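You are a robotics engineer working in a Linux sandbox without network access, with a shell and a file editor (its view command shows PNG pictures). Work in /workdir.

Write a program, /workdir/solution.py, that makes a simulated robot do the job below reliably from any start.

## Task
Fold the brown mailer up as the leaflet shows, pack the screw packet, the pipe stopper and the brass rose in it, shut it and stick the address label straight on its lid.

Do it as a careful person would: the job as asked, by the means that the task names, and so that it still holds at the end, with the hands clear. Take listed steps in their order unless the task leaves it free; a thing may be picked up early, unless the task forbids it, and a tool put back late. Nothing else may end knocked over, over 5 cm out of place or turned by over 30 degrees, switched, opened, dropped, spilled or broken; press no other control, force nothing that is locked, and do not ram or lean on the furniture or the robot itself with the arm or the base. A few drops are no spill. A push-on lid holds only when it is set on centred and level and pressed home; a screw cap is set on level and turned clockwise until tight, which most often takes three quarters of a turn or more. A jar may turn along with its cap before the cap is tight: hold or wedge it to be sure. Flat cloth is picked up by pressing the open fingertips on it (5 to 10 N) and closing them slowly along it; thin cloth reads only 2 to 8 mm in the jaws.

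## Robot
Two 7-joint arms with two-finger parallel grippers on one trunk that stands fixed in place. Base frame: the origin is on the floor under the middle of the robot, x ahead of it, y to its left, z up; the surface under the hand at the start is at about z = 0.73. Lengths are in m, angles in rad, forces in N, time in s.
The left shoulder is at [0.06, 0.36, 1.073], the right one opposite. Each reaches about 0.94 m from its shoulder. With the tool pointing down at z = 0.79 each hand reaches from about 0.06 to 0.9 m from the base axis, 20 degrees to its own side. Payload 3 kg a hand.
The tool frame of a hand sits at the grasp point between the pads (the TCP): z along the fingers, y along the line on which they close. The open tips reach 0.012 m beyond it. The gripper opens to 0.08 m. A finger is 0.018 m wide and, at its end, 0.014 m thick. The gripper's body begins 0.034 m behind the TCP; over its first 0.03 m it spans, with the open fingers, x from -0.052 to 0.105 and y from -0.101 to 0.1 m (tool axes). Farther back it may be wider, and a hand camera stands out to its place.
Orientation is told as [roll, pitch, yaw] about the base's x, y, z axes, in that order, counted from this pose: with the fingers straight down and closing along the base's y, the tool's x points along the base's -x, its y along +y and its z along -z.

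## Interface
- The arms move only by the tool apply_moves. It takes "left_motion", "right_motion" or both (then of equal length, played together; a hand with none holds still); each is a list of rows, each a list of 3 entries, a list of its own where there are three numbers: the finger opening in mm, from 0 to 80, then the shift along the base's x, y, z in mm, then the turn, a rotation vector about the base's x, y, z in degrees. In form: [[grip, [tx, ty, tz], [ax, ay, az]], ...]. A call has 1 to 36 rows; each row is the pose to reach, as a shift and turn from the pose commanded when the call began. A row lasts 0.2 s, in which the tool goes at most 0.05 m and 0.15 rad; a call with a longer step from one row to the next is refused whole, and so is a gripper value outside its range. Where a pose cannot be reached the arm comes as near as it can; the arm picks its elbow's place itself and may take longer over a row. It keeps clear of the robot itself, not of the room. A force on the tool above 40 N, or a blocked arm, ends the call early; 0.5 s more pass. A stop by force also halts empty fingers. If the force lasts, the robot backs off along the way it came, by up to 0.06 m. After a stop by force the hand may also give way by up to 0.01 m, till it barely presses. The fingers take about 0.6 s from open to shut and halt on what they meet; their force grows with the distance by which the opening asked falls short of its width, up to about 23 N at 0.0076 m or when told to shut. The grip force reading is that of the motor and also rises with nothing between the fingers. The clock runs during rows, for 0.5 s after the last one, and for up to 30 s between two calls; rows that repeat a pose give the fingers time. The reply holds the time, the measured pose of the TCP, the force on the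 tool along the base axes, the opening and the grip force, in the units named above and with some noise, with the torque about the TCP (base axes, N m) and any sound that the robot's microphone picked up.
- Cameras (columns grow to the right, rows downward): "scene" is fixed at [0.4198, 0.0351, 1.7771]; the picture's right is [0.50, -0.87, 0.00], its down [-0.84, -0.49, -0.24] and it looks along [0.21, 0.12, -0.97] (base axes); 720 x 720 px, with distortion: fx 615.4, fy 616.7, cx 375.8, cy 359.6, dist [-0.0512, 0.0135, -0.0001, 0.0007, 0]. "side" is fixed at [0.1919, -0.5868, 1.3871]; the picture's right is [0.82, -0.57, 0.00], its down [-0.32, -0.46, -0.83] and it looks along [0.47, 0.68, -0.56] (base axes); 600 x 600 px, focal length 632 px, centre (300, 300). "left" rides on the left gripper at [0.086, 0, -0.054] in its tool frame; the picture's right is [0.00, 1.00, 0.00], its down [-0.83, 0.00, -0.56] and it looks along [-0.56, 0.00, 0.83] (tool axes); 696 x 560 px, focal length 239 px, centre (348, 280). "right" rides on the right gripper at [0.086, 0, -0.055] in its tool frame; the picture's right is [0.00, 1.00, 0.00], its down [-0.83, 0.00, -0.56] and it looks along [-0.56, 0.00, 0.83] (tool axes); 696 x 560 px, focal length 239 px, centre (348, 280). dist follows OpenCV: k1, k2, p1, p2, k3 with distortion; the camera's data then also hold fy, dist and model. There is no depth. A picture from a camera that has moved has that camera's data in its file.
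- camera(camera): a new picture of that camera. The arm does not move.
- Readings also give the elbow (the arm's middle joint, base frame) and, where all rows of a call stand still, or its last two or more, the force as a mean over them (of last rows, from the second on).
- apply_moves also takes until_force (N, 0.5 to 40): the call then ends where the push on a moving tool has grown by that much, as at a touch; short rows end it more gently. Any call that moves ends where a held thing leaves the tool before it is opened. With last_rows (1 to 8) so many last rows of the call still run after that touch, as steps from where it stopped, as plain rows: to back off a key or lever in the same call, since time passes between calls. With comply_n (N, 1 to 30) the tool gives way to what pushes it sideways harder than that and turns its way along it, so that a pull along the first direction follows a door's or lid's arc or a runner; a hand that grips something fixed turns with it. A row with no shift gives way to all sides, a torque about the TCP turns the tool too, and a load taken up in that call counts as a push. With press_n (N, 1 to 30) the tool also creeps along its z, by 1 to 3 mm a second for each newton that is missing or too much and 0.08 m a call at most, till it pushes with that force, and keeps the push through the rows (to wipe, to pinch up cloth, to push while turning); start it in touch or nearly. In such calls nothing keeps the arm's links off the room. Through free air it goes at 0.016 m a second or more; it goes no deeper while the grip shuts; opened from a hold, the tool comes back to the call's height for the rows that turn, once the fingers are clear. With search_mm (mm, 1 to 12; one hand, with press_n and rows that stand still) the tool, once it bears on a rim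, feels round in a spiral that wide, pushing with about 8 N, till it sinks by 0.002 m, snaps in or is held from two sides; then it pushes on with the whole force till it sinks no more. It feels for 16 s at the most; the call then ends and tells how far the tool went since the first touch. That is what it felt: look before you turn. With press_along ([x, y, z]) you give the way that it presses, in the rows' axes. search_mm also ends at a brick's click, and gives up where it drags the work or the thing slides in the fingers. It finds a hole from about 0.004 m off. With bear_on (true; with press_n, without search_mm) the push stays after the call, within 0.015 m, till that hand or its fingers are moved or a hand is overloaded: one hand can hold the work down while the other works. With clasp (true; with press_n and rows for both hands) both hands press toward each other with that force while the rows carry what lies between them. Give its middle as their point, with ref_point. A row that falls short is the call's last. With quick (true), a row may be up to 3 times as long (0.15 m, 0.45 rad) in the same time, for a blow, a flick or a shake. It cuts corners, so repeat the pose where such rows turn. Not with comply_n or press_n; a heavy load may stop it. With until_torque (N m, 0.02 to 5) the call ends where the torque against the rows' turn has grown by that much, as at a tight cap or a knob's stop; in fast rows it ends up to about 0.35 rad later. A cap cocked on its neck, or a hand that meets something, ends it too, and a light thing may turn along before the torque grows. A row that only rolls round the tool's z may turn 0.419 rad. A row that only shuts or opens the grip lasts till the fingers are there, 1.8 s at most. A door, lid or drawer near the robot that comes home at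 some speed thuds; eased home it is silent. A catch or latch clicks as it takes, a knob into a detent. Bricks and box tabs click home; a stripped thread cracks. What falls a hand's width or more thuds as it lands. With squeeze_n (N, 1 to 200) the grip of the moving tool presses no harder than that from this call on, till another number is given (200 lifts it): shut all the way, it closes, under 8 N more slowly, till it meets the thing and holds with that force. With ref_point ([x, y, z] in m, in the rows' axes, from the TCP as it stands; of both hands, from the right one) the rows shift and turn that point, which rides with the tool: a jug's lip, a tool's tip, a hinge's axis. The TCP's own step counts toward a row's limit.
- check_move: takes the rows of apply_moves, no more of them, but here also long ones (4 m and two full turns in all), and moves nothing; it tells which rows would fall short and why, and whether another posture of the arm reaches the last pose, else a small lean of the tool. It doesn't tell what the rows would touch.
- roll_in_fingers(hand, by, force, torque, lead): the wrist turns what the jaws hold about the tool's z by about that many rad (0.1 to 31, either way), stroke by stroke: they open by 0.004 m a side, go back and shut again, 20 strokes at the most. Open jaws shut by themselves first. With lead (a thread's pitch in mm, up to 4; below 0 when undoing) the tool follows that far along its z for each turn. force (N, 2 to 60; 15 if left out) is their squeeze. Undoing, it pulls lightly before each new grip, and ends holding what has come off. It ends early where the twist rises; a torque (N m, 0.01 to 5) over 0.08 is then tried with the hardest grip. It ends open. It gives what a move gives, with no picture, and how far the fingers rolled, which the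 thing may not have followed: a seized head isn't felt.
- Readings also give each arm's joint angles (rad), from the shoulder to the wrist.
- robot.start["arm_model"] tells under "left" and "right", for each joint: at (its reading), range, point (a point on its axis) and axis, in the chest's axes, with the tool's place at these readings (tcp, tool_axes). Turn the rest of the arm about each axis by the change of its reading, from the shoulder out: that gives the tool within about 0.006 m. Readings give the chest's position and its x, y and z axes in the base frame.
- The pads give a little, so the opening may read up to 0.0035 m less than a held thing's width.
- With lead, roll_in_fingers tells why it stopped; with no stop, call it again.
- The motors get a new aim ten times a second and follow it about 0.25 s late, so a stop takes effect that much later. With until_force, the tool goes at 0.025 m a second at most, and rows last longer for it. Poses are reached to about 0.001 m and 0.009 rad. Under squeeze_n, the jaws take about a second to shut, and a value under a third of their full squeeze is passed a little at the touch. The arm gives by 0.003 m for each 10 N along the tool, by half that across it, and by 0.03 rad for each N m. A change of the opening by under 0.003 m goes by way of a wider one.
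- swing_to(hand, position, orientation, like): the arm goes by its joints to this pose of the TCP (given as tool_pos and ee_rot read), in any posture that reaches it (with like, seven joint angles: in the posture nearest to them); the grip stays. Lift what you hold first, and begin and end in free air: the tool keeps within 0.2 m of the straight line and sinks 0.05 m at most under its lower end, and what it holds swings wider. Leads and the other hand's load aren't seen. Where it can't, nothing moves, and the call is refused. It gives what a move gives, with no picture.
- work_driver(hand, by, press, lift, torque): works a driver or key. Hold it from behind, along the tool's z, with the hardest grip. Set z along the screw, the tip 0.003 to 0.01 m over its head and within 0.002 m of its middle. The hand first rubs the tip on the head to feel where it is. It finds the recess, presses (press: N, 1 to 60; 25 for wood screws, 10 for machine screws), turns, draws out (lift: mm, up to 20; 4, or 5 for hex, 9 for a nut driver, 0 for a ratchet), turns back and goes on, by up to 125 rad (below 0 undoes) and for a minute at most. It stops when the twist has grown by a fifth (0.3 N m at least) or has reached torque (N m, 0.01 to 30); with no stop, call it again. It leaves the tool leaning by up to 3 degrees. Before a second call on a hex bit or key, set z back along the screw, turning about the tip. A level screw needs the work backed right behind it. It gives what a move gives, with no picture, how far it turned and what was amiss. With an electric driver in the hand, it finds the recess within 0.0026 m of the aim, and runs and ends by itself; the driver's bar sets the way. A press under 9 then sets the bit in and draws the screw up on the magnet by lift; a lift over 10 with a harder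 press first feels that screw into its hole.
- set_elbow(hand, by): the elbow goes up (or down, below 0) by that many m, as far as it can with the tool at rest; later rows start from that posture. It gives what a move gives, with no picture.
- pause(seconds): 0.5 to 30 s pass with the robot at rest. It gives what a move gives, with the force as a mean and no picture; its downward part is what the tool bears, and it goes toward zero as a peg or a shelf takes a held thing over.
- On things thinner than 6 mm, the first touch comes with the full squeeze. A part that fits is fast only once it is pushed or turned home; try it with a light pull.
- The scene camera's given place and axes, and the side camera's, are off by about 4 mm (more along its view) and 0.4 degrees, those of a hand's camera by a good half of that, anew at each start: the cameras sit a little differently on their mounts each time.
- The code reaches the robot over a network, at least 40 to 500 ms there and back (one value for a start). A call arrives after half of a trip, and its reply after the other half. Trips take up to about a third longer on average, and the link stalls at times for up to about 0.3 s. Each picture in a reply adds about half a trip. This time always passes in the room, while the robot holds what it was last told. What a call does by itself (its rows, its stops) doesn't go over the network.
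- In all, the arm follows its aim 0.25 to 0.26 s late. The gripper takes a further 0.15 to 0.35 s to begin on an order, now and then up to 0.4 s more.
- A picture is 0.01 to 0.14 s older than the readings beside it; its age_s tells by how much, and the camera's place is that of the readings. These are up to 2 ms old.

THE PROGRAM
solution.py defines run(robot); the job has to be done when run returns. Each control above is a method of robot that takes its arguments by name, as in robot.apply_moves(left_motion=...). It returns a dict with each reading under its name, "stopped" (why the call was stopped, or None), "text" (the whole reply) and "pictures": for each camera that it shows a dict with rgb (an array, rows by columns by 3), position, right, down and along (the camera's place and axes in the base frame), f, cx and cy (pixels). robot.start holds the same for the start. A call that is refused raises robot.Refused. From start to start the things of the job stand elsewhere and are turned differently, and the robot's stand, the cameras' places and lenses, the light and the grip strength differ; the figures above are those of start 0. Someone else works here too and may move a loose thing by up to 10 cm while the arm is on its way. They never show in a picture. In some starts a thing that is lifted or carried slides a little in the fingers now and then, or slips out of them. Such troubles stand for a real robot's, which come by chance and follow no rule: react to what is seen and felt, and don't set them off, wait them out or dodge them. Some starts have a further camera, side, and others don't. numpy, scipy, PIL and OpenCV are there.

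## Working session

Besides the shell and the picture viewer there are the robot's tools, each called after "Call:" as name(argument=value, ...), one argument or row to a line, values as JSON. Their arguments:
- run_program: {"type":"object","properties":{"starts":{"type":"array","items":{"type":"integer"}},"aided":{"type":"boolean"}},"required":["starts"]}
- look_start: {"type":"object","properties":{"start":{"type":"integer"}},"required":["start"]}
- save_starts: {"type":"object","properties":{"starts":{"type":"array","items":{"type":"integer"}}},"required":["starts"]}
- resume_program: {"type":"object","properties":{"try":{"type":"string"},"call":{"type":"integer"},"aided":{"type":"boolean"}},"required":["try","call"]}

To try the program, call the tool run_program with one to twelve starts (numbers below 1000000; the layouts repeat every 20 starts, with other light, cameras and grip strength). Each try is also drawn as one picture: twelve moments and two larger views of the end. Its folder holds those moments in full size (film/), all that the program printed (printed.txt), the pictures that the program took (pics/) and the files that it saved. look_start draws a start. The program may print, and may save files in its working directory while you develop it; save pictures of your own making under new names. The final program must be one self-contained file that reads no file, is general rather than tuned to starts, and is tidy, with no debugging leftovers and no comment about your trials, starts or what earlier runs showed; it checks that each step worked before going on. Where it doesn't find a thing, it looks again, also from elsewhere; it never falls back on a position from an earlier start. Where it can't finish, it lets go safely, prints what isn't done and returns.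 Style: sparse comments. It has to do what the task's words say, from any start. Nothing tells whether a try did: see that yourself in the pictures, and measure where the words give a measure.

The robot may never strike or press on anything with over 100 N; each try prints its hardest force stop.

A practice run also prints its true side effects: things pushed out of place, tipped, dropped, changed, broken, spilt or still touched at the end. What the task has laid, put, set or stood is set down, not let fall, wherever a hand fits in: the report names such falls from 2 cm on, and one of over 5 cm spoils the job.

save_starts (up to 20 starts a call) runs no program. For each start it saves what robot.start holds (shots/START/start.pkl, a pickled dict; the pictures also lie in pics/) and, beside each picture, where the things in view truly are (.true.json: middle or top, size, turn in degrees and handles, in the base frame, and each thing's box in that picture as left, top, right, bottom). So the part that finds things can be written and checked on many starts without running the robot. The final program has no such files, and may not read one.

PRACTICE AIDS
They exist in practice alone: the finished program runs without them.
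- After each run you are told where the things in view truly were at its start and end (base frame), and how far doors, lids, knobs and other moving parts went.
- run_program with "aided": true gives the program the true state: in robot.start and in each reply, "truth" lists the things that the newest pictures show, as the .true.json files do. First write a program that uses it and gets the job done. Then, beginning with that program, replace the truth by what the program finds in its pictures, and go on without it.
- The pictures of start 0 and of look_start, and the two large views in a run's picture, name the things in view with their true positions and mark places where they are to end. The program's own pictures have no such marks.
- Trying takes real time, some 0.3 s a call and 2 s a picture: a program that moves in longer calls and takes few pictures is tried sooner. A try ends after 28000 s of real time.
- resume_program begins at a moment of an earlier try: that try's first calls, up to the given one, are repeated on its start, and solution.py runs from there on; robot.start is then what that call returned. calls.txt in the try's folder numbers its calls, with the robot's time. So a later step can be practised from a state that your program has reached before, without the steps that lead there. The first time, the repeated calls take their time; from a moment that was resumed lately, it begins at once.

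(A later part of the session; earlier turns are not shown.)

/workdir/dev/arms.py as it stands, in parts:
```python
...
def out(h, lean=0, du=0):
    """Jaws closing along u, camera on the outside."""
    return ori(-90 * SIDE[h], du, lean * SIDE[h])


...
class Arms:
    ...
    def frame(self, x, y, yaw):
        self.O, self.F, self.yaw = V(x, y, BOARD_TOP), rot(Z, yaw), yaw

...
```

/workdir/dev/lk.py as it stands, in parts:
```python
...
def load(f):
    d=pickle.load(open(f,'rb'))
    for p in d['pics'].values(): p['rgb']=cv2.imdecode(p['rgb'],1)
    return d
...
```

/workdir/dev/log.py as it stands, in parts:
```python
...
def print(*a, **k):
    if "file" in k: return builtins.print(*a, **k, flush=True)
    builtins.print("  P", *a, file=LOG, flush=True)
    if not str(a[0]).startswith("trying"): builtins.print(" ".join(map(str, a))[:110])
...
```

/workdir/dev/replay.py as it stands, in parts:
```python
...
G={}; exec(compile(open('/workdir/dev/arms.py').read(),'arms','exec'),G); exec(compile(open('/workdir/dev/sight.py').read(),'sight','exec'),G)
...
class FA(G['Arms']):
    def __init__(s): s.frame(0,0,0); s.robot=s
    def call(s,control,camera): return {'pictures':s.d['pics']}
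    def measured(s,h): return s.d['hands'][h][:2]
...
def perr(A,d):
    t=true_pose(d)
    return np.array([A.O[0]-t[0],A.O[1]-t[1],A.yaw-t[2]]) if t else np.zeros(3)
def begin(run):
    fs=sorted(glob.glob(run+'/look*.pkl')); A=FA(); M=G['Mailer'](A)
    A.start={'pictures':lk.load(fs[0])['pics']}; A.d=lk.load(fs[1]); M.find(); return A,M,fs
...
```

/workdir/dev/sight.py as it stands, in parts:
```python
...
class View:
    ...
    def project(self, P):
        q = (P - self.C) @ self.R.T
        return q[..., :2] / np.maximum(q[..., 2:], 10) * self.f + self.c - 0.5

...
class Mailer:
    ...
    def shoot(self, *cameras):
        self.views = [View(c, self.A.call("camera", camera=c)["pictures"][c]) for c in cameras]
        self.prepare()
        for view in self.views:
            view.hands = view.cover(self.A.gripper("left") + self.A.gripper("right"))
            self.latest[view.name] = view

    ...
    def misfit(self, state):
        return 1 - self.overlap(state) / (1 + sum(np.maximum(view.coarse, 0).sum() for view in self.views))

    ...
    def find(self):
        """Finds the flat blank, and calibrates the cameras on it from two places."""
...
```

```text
truly, at the start (base frame, m): brown mailer middle [0.488, 0.01, 0.743], turned -90.0 degrees; screw packet middle [0.753, 0.315, 0.75], turned -5.0 degrees; brown mailer inside top [0.492, 0.01, 0.745], turned -90.0 degrees; pipe stopper middle [0.421, 0.323, 0.75], turned -71.0 degrees; brass rose middle [0.544, 0.34, 0.75], turned 174.0 degrees; address label middle [0.543, -0.29, 0.817], turned -90.0 degrees; brown mailer right back ear middle [0.568, -0.097, 0.743], turned to 0.0 degrees (shut 90.0, open 0.0); brown mailer right wall top middle [0.488, -0.141, 0.743], turned to -0.0 degrees (shut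 90.0, open 0.0); brown mailer right outer wall middle [0.488, -0.108, 0.743], turned to 0.0 degrees (shut 90.0, open 0.0); brown mailer right inner wall middle [0.488, -0.173, 0.743], turned to -0.0 degrees (shut 90.0, open 0.0); label feeder middle [0.604, -0.29, 0.779], turned -90.0 degrees; brown mailer right lid wing middle [0.649, -0.088, 0.743], turned to 0.0 degrees (shut 90.0, open 0.0); brown mailer back wall middle [0.569, 0.01, 0.743], turned to -0.0 degrees (shut 90.0, open 0.0); brown mailer right front ear middle [0.408, -0.097, 0.743], turned to -0.0 degrees (shut 90.0, open 0.0); teal job board middle [0.563, 0.01, 0.736], turned -90.0 degrees; brown mailer lid middle [0.648, 0.01, 0.743], turned to -0.0 degrees (shut 90.0, open 0.0)
truly, at the end (base frame, m): brown mailer middle [0.488, 0.01, 0.743], turned -90.0 degrees; screw packet middle [0.753, 0.315, 0.75], turned -5.0 degrees; brown mailer inside top [0.492, 0.01, 0.745], turned -90.0 degrees; pipe stopper middle [0.421, 0.323, 0.75], turned -71.0 degrees; brass rose middle [0.544, 0.34, 0.75], turned 174.0 degrees; address label middle [0.494, -0.014, 0.834], turned -94.0 degrees; brown mailer front wall middle [0.407, 0.01, 0.743], turned to 0.0 degrees (shut 90.0, open 0.0); brown mailer right outer wall middle [0.488, -0.108, 0.743], turned to -0.0 degrees (shut 90.0, open 0.0); brown mailer back wall middle [0.569, 0.01, 0.743], turned to -0.0 degrees (shut 90.0, open 0.0); teal job board middle [0.563, 0.01, 0.736], turned -90.0 degrees; brown mailer right front ear middle [0.408, -0.097, 0.743], turned to -0.0 degrees (shut 90.0, open 0.0); brown mailer right back ear middle [0.568, -0.097, 0.743], turned to 0.0 degrees (shut 90.0, open 0.0); brown mailer right wall top middle [0.488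, -0.141, 0.743], turned to 0.0 degrees (shut 90.0, open 0.0); brown mailer left outer wall middle [0.488, 0.128, 0.743], turned to -0.0 degrees (shut 90.0, open 0.0); brown mailer left front ear middle [0.408, 0.118, 0.743], turned to -0.0 degrees (shut 90.0, open 0.0); brown mailer right inner wall middle [0.488, -0.173, 0.743], turned to 0.0 degrees (shut 90.0, open 0.0)
truly, parts that move: brown mailer right back ear turns from 90 (shut) to 0 (open) degrees: 0 at the start, 0 to 0 on the way, 0 at the end; brown mailer right wall top turns from 90 (shut) to 0 (open) degrees: -0 at the start, -0 to -0 on the way, 0 at the end; brown mailer right outer wall turns from 90 (shut) to 0 (open) degrees: 0 at the start, 0 to 0 on the way, -0 at the end; brown mailer right inner wall turns from 90 (shut) to 0 (open) degrees: -0 at the start, -0 to -0 on the way, 0 at the end; brown mailer right lid wing turns from 90 (shut) to 0 (open) degrees: 0 at the start, 0 to 0 on the way, 0 at the end; brown mailer back wall turns from 90 (shut) to 0 (open) degrees: -0 at the start, -0 to -0 on the way, -0 at the end; brown mailer right front ear turns from 90 (shut) to 0 (open) degrees: -0 at the start, -0 to -0 on the way, -0 at the end; brown mailer lid turns from 90 (shut) to 0 (open) degrees: -0 at the start, -0 to -0 on the way, -0 at the end
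r 35 15 w1 ([2.0, -1.0], -4.5) T [0.0, -1.0, -2.0] -4 47 37

start 91: the program ran to its end; ended at 41 s after 23 calls; force stops 0; side effects: parcel label is still touched; picture: runs/083_start91/film.png
truly, at the start (base frame, m): brown mailer middle [0.443, -0.021, 0.743], turned -82.0 degrees; screw packet middle [0.692, 0.189, 0.75], turned -159.0 degrees; brown mailer inside top [0.447, -0.02, 0.745], turned -82.0 degrees; pipe stopper middle [0.531, 0.294, 0.75], turned 165.0 degrees; brass rose middle [0.606, 0.294, 0.75], turned -167.0 degrees; address label middle [0.496, -0.386, 0.817], turned -90.0 degrees; label feeder middle [0.557, -0.386, 0.779], turned -90.0 degrees; brown mailer right inner wall middle [0.467, -0.202, 0.743], turned to -0.0 degrees (shut 90.0, open 0.0); brown mailer right wall top middle [0.463, -0.17, 0.743], turned to -0.0 degrees (shut 90.0, open 0.0); brown mailer right back ear middle [0.536, -0.117, 0.743], turned to 0.0 degrees (shut 90.0, open 0.0); brown mailer right outer wall middle [0.458, -0.138, 0.743], turned to 0.0 degrees (shut 90.0, open 0.0); brown mailer right lid wing middle [0.615, -0.097, 0.743], turned to 0.0 degrees (shut 90.0, open 0.0); teal job board middle [0.514, -0.086, 0.736], turned -90.0 degrees; brown mailer left inner wall middle [0.419, 0.161, 0.743], turned to -0.0 degrees (shut 90.0, open 0.0); brown mailer left back ear middle [0.507, 0.096, 0.743], turned to 0.0 degrees (shut 90.0, open 0.0); brown mailer left lid wing middle [0.589, 0.098, 0.743], turned to 0.0 degrees (shut 90.0, open 0.0)
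truly, at the end (base frame, m): brown mailer middle [0.443, -0.021, 0.743], turned -82.0 degrees; screw packet middle [0.692, 0.189, 0.75], turned -159.0 degrees; brown mailer inside top [0.447, -0.02, 0.745], turned -82.0 degrees; pipe stopper middle [0.531, 0.294, 0.75], turned 165.0 degrees; brass rose middle [0.606, 0.294, 0.75], turned -167.0 degrees; address label middle [0.458, -0.042, 0.835], turned -82.0 degrees; brown mailer front wall middle [0.363, -0.031, 0.743], turned to 0.0 degrees (shut 90.0, open 0.0); brown mailer right outer wall middle [0.459, -0.138, 0.743], turned to -0.0 degrees (shut 90.0, open 0.0); teal job board middle [0.514, -0.086, 0.736], turned -90.0 degrees; brown mailer back wall middle [0.523, -0.01, 0.743], turned to -0.0 degrees (shut 90.0, open 0.0); brown mailer right front ear middle [0.378, -0.138, 0.743], turned to -0.0 degrees (shut 90.0, open 0.0); brown mailer right back ear middle [0.536, -0.116, 0.743], turned to 0.0 degrees (shut 90.0, open 0.0); brown mailer right wall top middle [0.463, -0.17, 0.743], turned to 0.0 degrees (shut 90.0, open 0.0); brown mailer left outer wall middle [0.427, 0.096, 0.743], turned to -0.0 degrees (shut 90.0, open 0.0); brown mailer right inner wall middle [0.467, -0.202, 0.743], turned to 0.0 degrees (shut 90.0, open 0.0); brown mailer left front ear middle [0.35, 0.075, 0.743], turned to -0.0 degrees (shut 90.0, open 0.0)
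truly, parts that move: brown mailer right inner wall turns from 90 (shut) to 0 (open) degrees: -0 at the start, -0 to -0 on the way, 0 at the end; brown mailer right wall top turns from 90 (shut) to 0 (open) degrees: -0 at the start, -0 to -0 on the way, 0 at the end; brown mailer right back ear turns from 90 (shut) to 0 (open) degrees: 0 at the start, 0 to 0 on the way, 0 at the end; brown mailer right outer wall turns from 90 (shut) to 0 (open) degrees: 0 at the start, 0 to 0 on the way, -0 at the end; brown mailer right lid wing turns from 90 (shut) to 0 (open) degrees: 0 at the start, 0 to 0 on the way, 0 at the end; brown mailer left inner wall turns from 90 (shut) to 0 (open) degrees: -0 at the start, -0 to -0 on the way, 0 at the end; brown mailer left back ear turns from 90 (shut) to 0 (open) degrees: 0 at the start, 0 to 0 on the way, 0 at the end; brown mailer left lid wing turns from 90 (shut) to 0 (open) degrees: 0 at the start, 0 to 0 on the way, 0 at the end
r 45 8 w0 None T [-2.0, 1.0, 0.0] 0 46 33

start 95: the program ran to its end; ended at 50 s after 22 calls; force stops 0; side effects: parcel label is still touched; picture: runs/083_start95/film.png
truly, at the start (base frame, m): brown mailer middle [0.388, 0.01, 0.743], turned -90.0 degrees; screw packet middle [0.659, 0.309, 0.75], turned -112.0 degrees; brown mailer inside top [0.392, 0.01, 0.745], turned -90.0 degrees; pipe stopper middle [0.628, 0.192, 0.75], turned -22.0 degrees; brass rose middle [0.463, 0.374, 0.75], turned -45.0 degrees; address label middle [0.443, -0.29, 0.817], turned -90.0 degrees; brown mailer right outer wall middle [0.388, -0.108, 0.743], turned to 0.0 degrees (shut 90.0, open 0.0); brown mailer right back ear middle [0.468, -0.097, 0.743], turned to 0.0 degrees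 (shut 90.0, open 0.0); brown mailer right wall top middle [0.388, -0.141, 0.743], turned to -0.0 degrees (shut 90.0, open 0.0); brown mailer back wall middle [0.469, 0.01, 0.743], turned to -0.0 degrees (shut 90.0, open 0.0); brown mailer right front ear middle [0.308, -0.097, 0.743], turned to -0.0 degrees (shut 90.0, open 0.0); teal job board middle [0.463, 0.01, 0.736], turned -90.0 degrees; brown mailer right inner wall middle [0.388, -0.173, 0.743], turned to -0.0 degrees (shut 90.0, open 0.0); brown mailer front wall middle [0.307, 0.01, 0.743], turned to 0.0 degrees (shut 90.0, open 0.0); brown mailer right lid wing middle [0.549, -0.088, 0.743], turned to 0.0 degrees (shut 90.0, open 0.0); brown mailer lid middle [0.548, 0.01, 0.743], turned to -0.0 degrees (shut 90.0, open 0.0)
truly, at the end (base frame, m): brown mailer middle [0.388, 0.01, 0.743], turned -90.0 degrees; screw packet middle [0.659, 0.309, 0.75], turned -112.0 degrees; brown mailer inside top [0.392, 0.01, 0.745], turned -90.0 degrees; pipe stopper middle [0.628, 0.192, 0.75], turned -22.0 degrees; brass rose middle [0.463, 0.374, 0.75], turned -45.0 degrees; address label middle [0.457, -0.008, 0.832], turned -81.0 degrees; brown mailer back wall middle [0.469, 0.01, 0.743], turned to -0.0 degrees (shut 90.0, open 0.0); teal job board middle [0.463, 0.01, 0.736], turned -90.0 degrees; brown mailer right back ear middle [0.468, -0.097, 0.743], turned to 0.0 degrees (shut 90.0, open 0.0); brown mailer lid middle [0.548, 0.01, 0.743], turned to 0.0 degrees (shut 90.0, open 0.0); brown mailer right outer wall middle [0.388, -0.108, 0.743], turned to -0.0 degrees (shut 90.0, open 0.0); brown mailer left back ear middle [0.468, 0.117, 0.743], turned to 0.0 degrees (shut 90.0, open 0.0); brown mailer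 front wall middle [0.307, 0.01, 0.743], turned to 0.0 degrees (shut 90.0, open 0.0); brown mailer right lid wing middle [0.549, -0.088, 0.743], turned to 0.0 degrees (shut 90.0, open 0.0); brown mailer left outer wall middle [0.388, 0.128, 0.743], turned to -0.0 degrees (shut 90.0, open 0.0); brown mailer right wall top middle [0.388, -0.141, 0.743], turned to 0.0 degrees (shut 90.0, open 0.0)
truly, parts that move: brown mailer right outer wall turns from 90 (shut) to 0 (open) degrees: 0 at the start, 0 to 0 on the way, -0 at the end; brown mailer right back ear turns from 90 (shut) to 0 (open) degrees: 0 at the start, 0 to 0 on the way, 0 at the end; brown mailer right wall top turns from 90 (shut) to 0 (open) degrees: -0 at the start, -0 to -0 on the way, 0 at the end; brown mailer back wall turns from 90 (shut) to 0 (open) degrees: -0 at the start, -0 to -0 on the way, -0 at the end; brown mailer right front ear turns from 90 (shut) to 0 (open) degrees: -0 at the start, -0 to -0 on the way, -0 at the end; brown mailer right inner wall turns from 90 (shut) to 0 (open) degrees: -0 at the start, -0 to -0 on the way, 0 at the end; brown mailer front wall turns from 90 (shut) to 0 (open) degrees: 0 at the start, 0 to 0 on the way, 0 at the end; brown mailer right lid wing turns from 90 (shut) to 0 (open) degrees: 0 at the start, 0 to 0 on the way, 0 at the end
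l 45 22 w0 None T [2.0, 3.0, -2.0] 9 46 44

start 99: the program ran to its end; ended at 42 s after 21 calls; force stops 0; side effects: parcel label is still touched; picture: runs/083_start99/film.png
truly, at the start (base frame, m): brown mailer middle [0.588, -0.09, 0.743], turned -90.0 degrees; screw packet middle [0.713, 0.118, 0.75], turned 52.0 degrees; brown mailer inside top [0.592, -0.09, 0.745], turned -90.0 degrees; pipe stopper middle [0.543, 0.16, 0.75], turned 122.0 degrees; brass rose middle [0.652, 0.289, 0.75], turned 151.0 degrees; address label middle [0.643, -0.39, 0.817], turned -90.0 degrees; brown mailer right front ear middle [0.509, -0.197, 0.743], turned to -0.0 degrees (shut 90.0, open 0.0); brown mailer left inner wall middle [0.588, 0.093, 0.743], turned to -0.0 degrees (shut 90.0, open 0.0); brown mailer right outer wall middle [0.588, -0.208, 0.743], turned to 0.0 degrees (shut 90.0, open 0.0); brown mailer right wall top middle [0.588, -0.241, 0.743], turned to -0.0 degrees (shut 90.0, open 0.0); brown mailer left wall top middle [0.588, 0.061, 0.743], turned to -0.0 degrees (shut 90.0, open 0.0); brown mailer front wall middle [0.507, -0.09, 0.743], turned to 0.0 degrees (shut 90.0, open 0.0); brown mailer right inner wall middle [0.588, -0.273, 0.743], turned to -0.0 degrees (shut 90.0, open 0.0); brown mailer left outer wall middle [0.588, 0.028, 0.743], turned to 0.0 degrees (shut 90.0, open 0.0); brown mailer right back ear middle [0.668, -0.197, 0.743], turned to 0.0 degrees (shut 90.0, open 0.0); brown mailer left back ear middle [0.668, 0.018, 0.743], turned to 0.0 degrees (shut 90.0, open 0.0)
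truly, at the end (base frame, m): brown mailer middle [0.588, -0.09, 0.743], turned -90.0 degrees; screw packet middle [0.713, 0.118, 0.75], turned 52.0 degrees; brown mailer inside top [0.592, -0.09, 0.745], turned -90.0 degrees; pipe stopper middle [0.543, 0.16, 0.75], turned 122.0 degrees; brass rose middle [0.652, 0.289, 0.75], turned 151.0 degrees; address label middle [0.597, -0.11, 0.831], turned -90.0 degrees; brown mailer front wall middle [0.507, -0.09, 0.743], turned to 0.0 degrees (shut 90.0, open 0.0); brown mailer right outer wall middle [0.588, -0.208, 0.743], turned to -0.0 degrees (shut 90.0, open 0.0); brown mailer back wall middle [0.669, -0.09, 0.743], turned to -0.0 degrees (shut 90.0, open 0.0); teal job board middle [0.663, -0.09, 0.736], turned -90.0 degrees; brown mailer right front ear middle [0.509, -0.197, 0.743], turned to -0.0 degrees (shut 90.0, open 0.0); brown mailer right back ear middle [0.668, -0.197, 0.743], turned to 0.0 degrees (shut 90.0, open 0.0); brown mailer right wall top middle [0.588, -0.241, 0.743], turned to 0.0 degrees (shut 90.0, open 0.0); brown mailer left outer wall middle [0.588, 0.028, 0.743], turned to -0.0 degrees (shut 90.0, open 0.0); brown mailer left front ear middle [0.508, 0.018, 0.743], turned to -0.0 degrees (shut 90.0, open 0.0); brown mailer right inner wall middle [0.588, -0.273, 0.743], turned to 0.0 degrees (shut 90.0, open 0.0)
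truly, parts that move: brown mailer right front ear turns from 90 (shut) to 0 (open) degrees: -0 at the start, -0 to -0 on the way, -0 at the end; brown mailer left inner wall turns from 90 (shut) to 0 (open) degrees: -0 at the start, -0 to -0 on the way, 0 at the end; brown mailer right outer wall turns from 90 (shut) to 0 (open) degrees: 0 at the start, 0 to 0 on the way, -0 at the end; brown mailer right wall top turns from 90 (shut) to 0 (open) degrees: -0 at the start, -0 to -0 on the way, 0 at the end; brown mailer left wall top turns from 90 (shut) to 0 (open) degrees: -0 at the start, -0 to -0 on the way, 0 at the end; brown mailer front wall turns from 90 (shut) to 0 (open) degrees: 0 at the start, 0 to 0 on the way, 0 at the end; brown mailer right inner wall turns from 90 (shut) to 0 (open) degrees: -0 at the start, -0 to -0 on the way, 0 at the end; brown mailer left outer wall turns from 90 (shut) to 0 (open) degrees: 0 at the start, 0 to 0 on the way, -0 at the end
r 45 15 w0 ([5.5, 0.0], -0.5) T [4.0, 1.0, -3.0] 0 42 32
```

```bash
cd /workdir
python3 - <<'E'
import sys; sys.path.insert(0,'dev'); import lk,cv2,numpy as np,glob
ims=[]
for s in (82,85,91,95):
    d=lk.load(sorted(glob.glob(f'runs/083_start{s}/look*.pkl'))[-1]); k=list(d['pics'])[1]
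    ims.append(cv2.resize(d['pics'][k]['rgb'][200:420,220:476,::-1],None,fx=2,fy=2))
d=lk.load('runs/083_start86/look01.pkl')
r=[cv2.resize(p['rgb'][:,:,::-1],(682,549)) for p in d['pics'].values()]
b=np.hstack(r); cv2.imwrite('dev/a.png',np.vstack([np.hstack(ims)[:,:2046],b]))
E
```

```text
(no output)
```

View /workdir/dev/a.png

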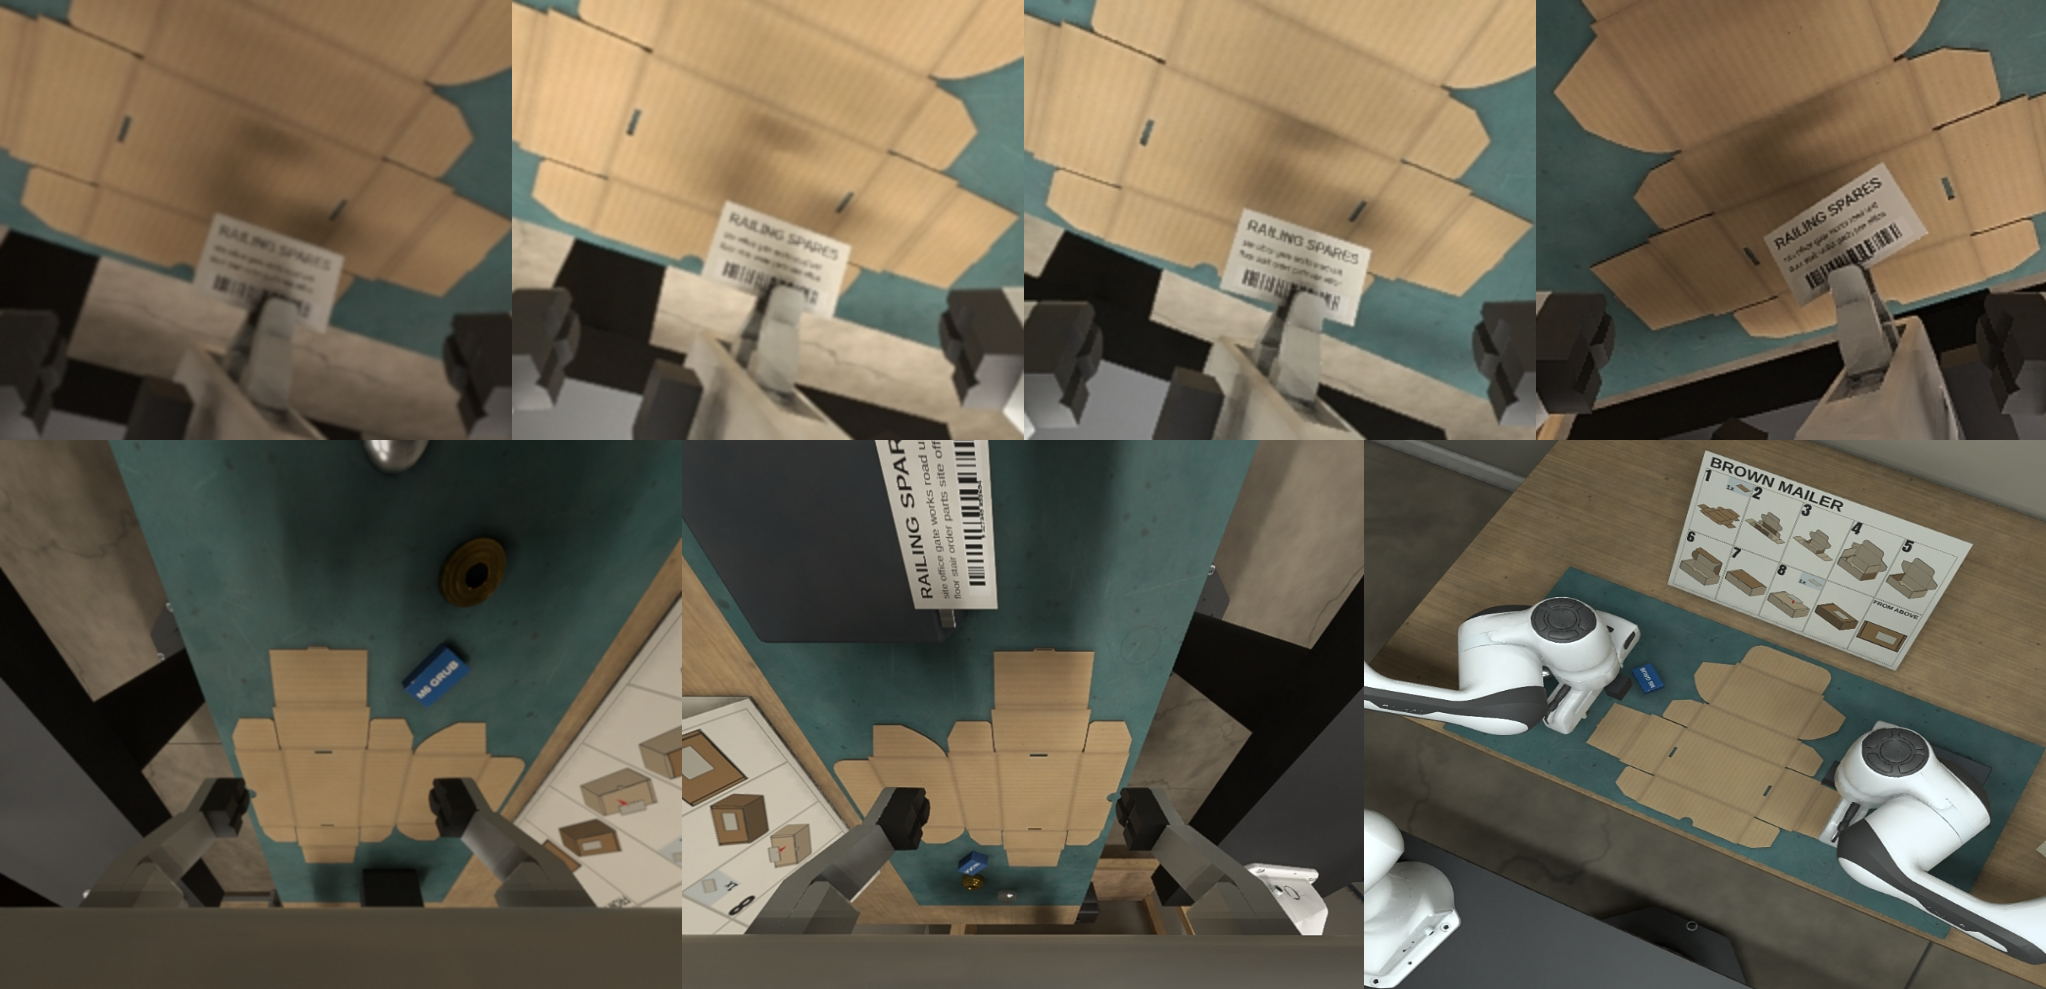

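```bash
cd /workdir; export OMP_NUM_THREADS=1; python3 - <<'E'
import sys; sys.path.insert(0,'dev')
from replay import *
fs=sorted(glob.glob('runs/083_start86/look*.pkl')); A=FA(); M=G['Mailer'](A)
A.start={'pictures':lk.load(fs[0])['pics']}; A.d=lk.load(fs[1])
try: M.find()
except Exception as e: print(e)
print(M.misfit(M.angle),perr(A,A.d))
r=[cv2.resize(np.uint8(v.vote*127+127),(682,549)) for v in M.views]
ims=[]
for s in (82,85,83,95):
    A,M,fs=begin(f'runs/083_start{s}'); d=A.d=lk.load(fs[-1]); A.frame(*d['was']); k=list(d['pics'])[1]; M.shoot(k); v=M.latest[k]
    im=np.dstack([(~v.board&~v.card)*255,(v.light>0.4)*255,(v.hands>0)*255]).astype(np.uint8)
    ims.append(cv2.resize(im[200:420,220:476],None,fx=2,fy=2))
    q=np.int32(v.project(np.array(d['truth']['address label']['centre'])*1000)); P=v.light[q[1]-10:q[1]+10,q[0]-20:q[0]+20]
    print(s,np.round(np.percentile(P,[10,50,90]),2),np.median(v.red[q[1]-10:q[1]+10,q[0]-20:q[0]+20]),np.median(v.blue[q[1]-10:q[1]+10,q[0]-20:q[0]+20]))
cv2.imwrite('dev/a.png',np.vstack([np.hstack(ims)[:,:2046],np.hstack(r)[...,None].repeat(3,2)]))
E
```

```text
the flat mailer is not to be seen
0.12109333 [ 1. -1.  0.]
82 [0.06 0.29 0.48] 0.03130202 -0.08277743
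85 [0.08 0.3  0.47] 0.015132099 -0.072298676
83 [-0.05  0.35  0.6 ] 0.0014765561 -0.04442129
95 [0.03 0.38 0.67] 0.020288989 -0.08022424
```

View /workdir/dev/a.png

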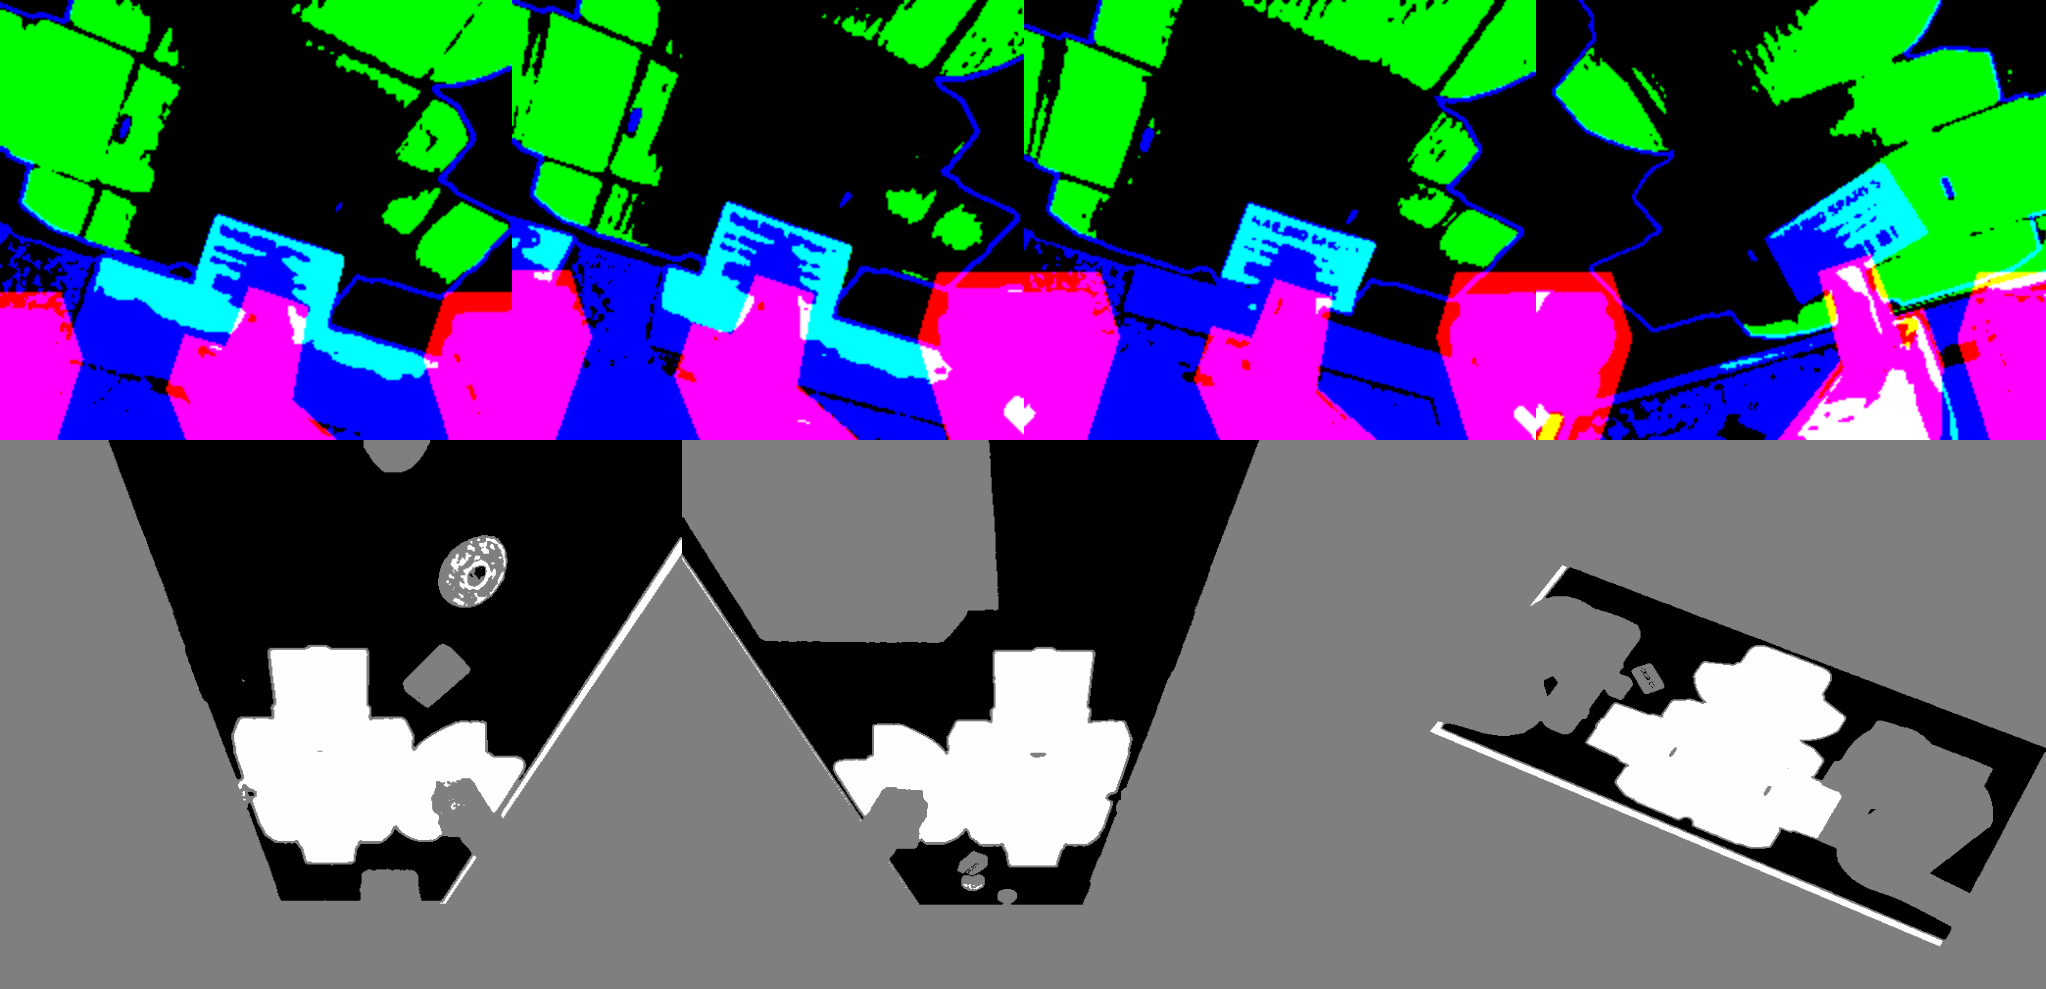

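```bash
cd /workdir; wc -l dev/*.py; cat dev/mk.sh; cat dev/arms.py
```

```text
   240 dev/arms.py
   149 dev/base.py
   106 dev/base_old.py
    12 dev/clear.py
    39 dev/dbg.py
    21 dev/e1.py
    21 dev/e2.py
    15 dev/e3.py
   514 dev/exp074.py
    86 dev/fake.py
    14 dev/geo.py
     7 dev/hh.py
    27 dev/ik.py
    27 dev/lib2.py
    12 dev/lk.py
    77 dev/log.py
    72 dev/model.py
    13 dev/mont.py
    23 dev/ortho.py
    36 dev/replay.py
   184 dev/s1.py
   142 dev/s2.py
   106 dev/shim.py
    13 dev/show.py
   368 dev/sight.py
   669 dev/steps.py
    10 dev/summ.py
    17 dev/swivel.py
    55 dev/track.py
    23 dev/x_dwell.py
    13 dev/x_grasp.py
    22 dev/x_label.py
    24 dev/x_pinch.py
    44 dev/x_pry.py
  3201 total
#!/bin/bash
cd /workdir; cat dev/arms.py "$@" > solution.py; python3 -m py_compile solution.py
"""Folds the mailer, packs it, shuts it and labels it.

Places are in mm in the mailer's frame: u toward the lid, v to the left, z up from the board.
"""
import math
import re

import cv2
import numpy as np
from scipy.optimize import least_squares
from scipy.spatial.transform import Rotation as Rot

X, Y, Z = np.eye(3)
DOWN = np.diag([-1.0, 1.0, -1.0])
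BOARD_TOP = 742.0
TIP = 12.0
REACH = 772.0
ELBOW_OUT = [-1.2, 1.05, 1.4, 2.4, -1.3, 1.15, -0.4]
HANDS = ("left", "right")
SIDE = {"left": 1, "right": -1}
OTHER = {"left": "right", "right": "left"}


class Trouble(Exception):
    """An attempt went wrong."""


def V(*a):
    return np.array(a, float)


def cs(deg):
    return math.cos(math.radians(deg)), math.sin(math.radians(deg))


def rot(axis, deg):
    return cv2.Rodrigues(axis * math.radians(deg))[0]


# ---------------------------------------------------------------- arms

def ori(yaw=0, du=0, dv=0):
    """A hand's attitude: its yaw, and the wrist's lean toward +u and +v."""
    return V(yaw, du, dv)


def out(h, lean=0, du=0):
    """Jaws closing along u, camera on the outside."""
    return ori(-90 * SIDE[h], du, lean * SIDE[h])


def tilted(yaw, lean):
    """Turned by yaw, with the wrist leaning toward the camera's side."""
    a = Rot.from_matrix(rot(Z, yaw) @ rot(Y, -lean)).as_euler("XYZ", degrees=True)
    return ori(a[2] - 360 * round((a[2] - yaw) / 360), a[1], -a[0])


def mat(o):
    return Rot.from_euler("XYZ", [-o[2], o[1], o[0]], degrees=True).as_matrix() @ DOWN


class Arms:
    """Moves the fingertips in the mailer's frame."""

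    def __init__(self, robot):
        self.robot, self.last = robot, robot.start
        self.frame(0, 0, 0)
        self.aim, self.grip, self.clicks = {}, {}, 0
        for h in HANDS:
            self.aim[h] = self.measured(h)
            self.grip[h] = min(80.0, self.width(h))

    def frame(self, x, y, yaw):
        self.O, self.F, self.yaw = V(x, y, BOARD_TOP), rot(Z, yaw), yaw

    def shift(self, by, turn=0):
        self.frame(*(self.O + by)[:2], self.yaw + turn)

    def measured(self, h):
        R = Rot.from_euler("xyz", self.last[h + "_ee_rot"]).as_matrix() @ DOWN
        return 1000 * np.array(self.last[h + "_tool_pos"]), R

    def local(self, h, p, R):
        a = Rot.from_matrix(self.F.T @ R @ DOWN).as_euler("XYZ", degrees=True)
        yaw = a[2] - 360 * round((a[2] + 70 * SIDE[h]) / 360)
        return self.F.T @ (p + R[:, 2] * TIP - self.O), ori(yaw, a[1], -a[0])

    def attitude(self, h, R):
        return self.local(h, self.O, self.F @ R)[1]

    def base(self, p, o):
        R = self.F @ mat(o)
        return self.O + self.F @ p - R[:, 2] * TIP, R

    def at(self, h):
        return self.local(h, *self.measured(h))[0]

    def cmd(self, h):
        return self.local(h, *self.aim[h])[0]

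    def axis(self, h):
        return self.F.T @ self.aim[h][1][:, 2]

    def stretch(self, h, p):
        """The level distance of a place from the hand's shoulder."""
        return np.linalg.norm((self.O + self.F @ p - V(60, 360 * SIDE[h], 0))[:2])

    def force(self, h):
        return self.F.T @ np.array(self.last[h + "_contact_force"])

    def width(self, h):
        return 1000 * self.last[h + "_gripper_width"]

    def gripper(self, h):
        """The corners of the body and the fingers, in the base frame."""
        (p, R), g = self.measured(h), self.width(h) / 2
        finger = V(*[(x, g + y, z) for x in (-11, 11) for y, z in ((-2, 14), (17, 14), (29, -34), (-2, -34))])
        body = V(*[(x, y, z) for x in (-20, 20) for y in (-101, 101) for z in (-33, -70)])
        return [part @ R.T + p for part in (finger, finger * (1, -1, 1), body)]

    def call(self, control, **args):
        try:
            reply = getattr(self.robot, control)(**args)
        except self.robot.Refused as refusal:
            raise Trouble(str(refusal))
        self.clicks += "click" in reply["text"]
        return reply

    def dwell(self, seconds):
        """A crease that is held bent springs back less."""
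        self.call("pause", seconds=seconds)

    def sync(self, h):
        """Takes the aim from the readings, allowing for the arm's give."""
        p, R = self.measured(h)
        f, z = np.array(self.last[h + "_contact_force"]), R[:, 2]
        if Rot.from_matrix(R @ self.aim[h][1].T).magnitude() < 0.04:
            R = self.aim[h][1]
        self.aim[h] = p - 0.15 * (f + z * (f @ z)), R

    def elbow_out(self, h):
        """Swings the elbow to the side, which keeps the wrist away from its singular pose."""
        p, R = self.aim[h]
        self.last = self.call("swing_to", hand=h, position=(p / 1000).tolist(), like=ELBOW_OUT,
                              orientation=Rot.from_matrix(R @ DOWN).as_euler("xyz").tolist())
        if self.last["stopped"]:
            raise Trouble(self.last["stopped"])

    def rows(self, ways, step, turn):
        """Cuts waypoints (place[, attitude[, opening]]; None keeps a value) into rows."""
        now = {h: (*self.local(h, *self.aim[h]), self.grip[h]) for h in ways}
        rows = {h: [] for h in ways}
        for k in range(max(map(len, ways.values()))):
            to, n = {}, 1
            for h, way in ways.items():
                w = way[k] if k < len(way) else ()
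                w = (w if isinstance(w, tuple) else (w,)) + (None,) * 3
                to[h] = [a if b is None else b for a, b in zip(now[h], w)]
                far, angle = (np.linalg.norm(to[h][i] - now[h][i]) for i in (0, 1))
                n = max(n, math.ceil(max(far / step, angle / turn) - 1e-6))
            for h in ways:
                for t in np.arange(1, n + 1) / n:
                    rows[h].append((*(a + (b - a) * t for a, b in zip(now[h][:2], to[h])), to[h][2]))
            now = to
        return rows

    def go(self, ways, step=40, turn=7.5, hold=0, carry=False, **how):
        """Plays waypoints for one hand or both, and raises Trouble where they are cut short."""
        rows = self.rows({h: w if isinstance(w, list) else [w] for h, w in ways.items()}, step, turn)
        rows = {h: r + [r[-1]] * hold for h, r in rows.items()}
        if "press_along" in how:
            how["press_along"] = (self.F @ how["press_along"]).tolist()
        for _ in range(20):
            motion, idle = {}, {h: self.cmd(h) for h in HANDS if h not in rows}
            for h, r in rows.items():
                p0, R0 = self.aim[h]
                motion[h + "_motion"] = [
                    [float(g), (p - p0).tolist(), Rot.from_matrix(R @ R0.T).as_rotvec(degrees=True).tolist()]
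                    for p, R, g in ((*self.base(*row[:2]), row[2]) for row in r[:36])]
            self.last = self.call("apply_moves", **motion, **how)
            stop = self.last["stopped"] or ""
            row = re.search(r"in row (\d+)", stop)
            done = min(max(int(row[1]), 1) if row else 36, len(r))
            for h, r in rows.items():
                self.aim[h], self.grip[h] = self.base(*r[done - 1][:2]), r[done - 1][2]
            for h in HANDS if stop else rows if "press_n" in how else ():
                self.sync(h)
            if "held thing" in stop and not carry:
                # Card that snaps between the jaws reads as a lost hold, and the other hand stops pushing.
                if idle:
                    self.go(idle, step=2.5)
                done -= 1
            elif stop or any(np.linalg.norm(self.measured(h)[0] - self.aim[h][0]) > 22 for h in rows):
                raise Trouble(stop or "a pose was out of reach")
            if done == len(r):
                return
            rows = self.rows({h: r[done:] for h, r in rows.items()}, step, turn)
        raise Trouble("a move kept being cut short")


def ease(p, o=None, g=None, heights=(22, 12, 6, 3, 1, 0)):
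    return [(p + Z * z, o, g) for z in heights]


def bear_down(A, h, push):
    A.go({h: A.cmd(h) + (A.force(h) - push) * V(0.25, 0.25, 0.36)}, step=2, hold=1)


def hold_down(A, h, spot, o, g=76, push=27):
    """Pins flat card to the board with the open fingertips."""
    A.go({h: ease(V(*spot, 2), o, g, (31, 18, 11, 8, 6.5, 5, 3.5, 2, 1, 0))}, hold=1)
    bear_down(A, h, Z * push)


def lift_off(A, h):
    return [A.at(h) + Z * 3, A.at(h) + Z * 25]


def park(A):
    """Takes both hands to where their cameras see the mailer from its sides."""
    A.go({h: [V(*A.cmd(h)[:2], max(130, A.cmd(h)[2])), (V(20, 200 * SIDE[h], 150), out(h), 80)] for h in HANDS}, hold=1)
    for h in HANDS:
        if A.last[h + "_elbow"][2] > 1.32:
            A.go({h: A.cmd(h) + Z * 125})
            A.elbow_out(h)
            A.go({h: A.cmd(h) - Z * 125}, hold=1)


def back_out(A):
    """Lets go and draws both hands clear of the mailer, wherever they are."""
    for h in HANDS:
        A.sync(h)
        p = A.at(h) - A.axis(h) * 2
        q = p - A.axis(h) * 45
        top = 230 if q[0] > -30 and abs(q[1]) < 190 else 140
        for way in ([(p, None, min(80, A.width(h) + 14))] * 3 + [q], V(q[0], q[1], top), (V(20, 200 * SIDE[h], top), out(h))):
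            try:
                A.go({h: way}, step=20, squeeze_n=200)
            except Trouble:
                A.sync(h)
```

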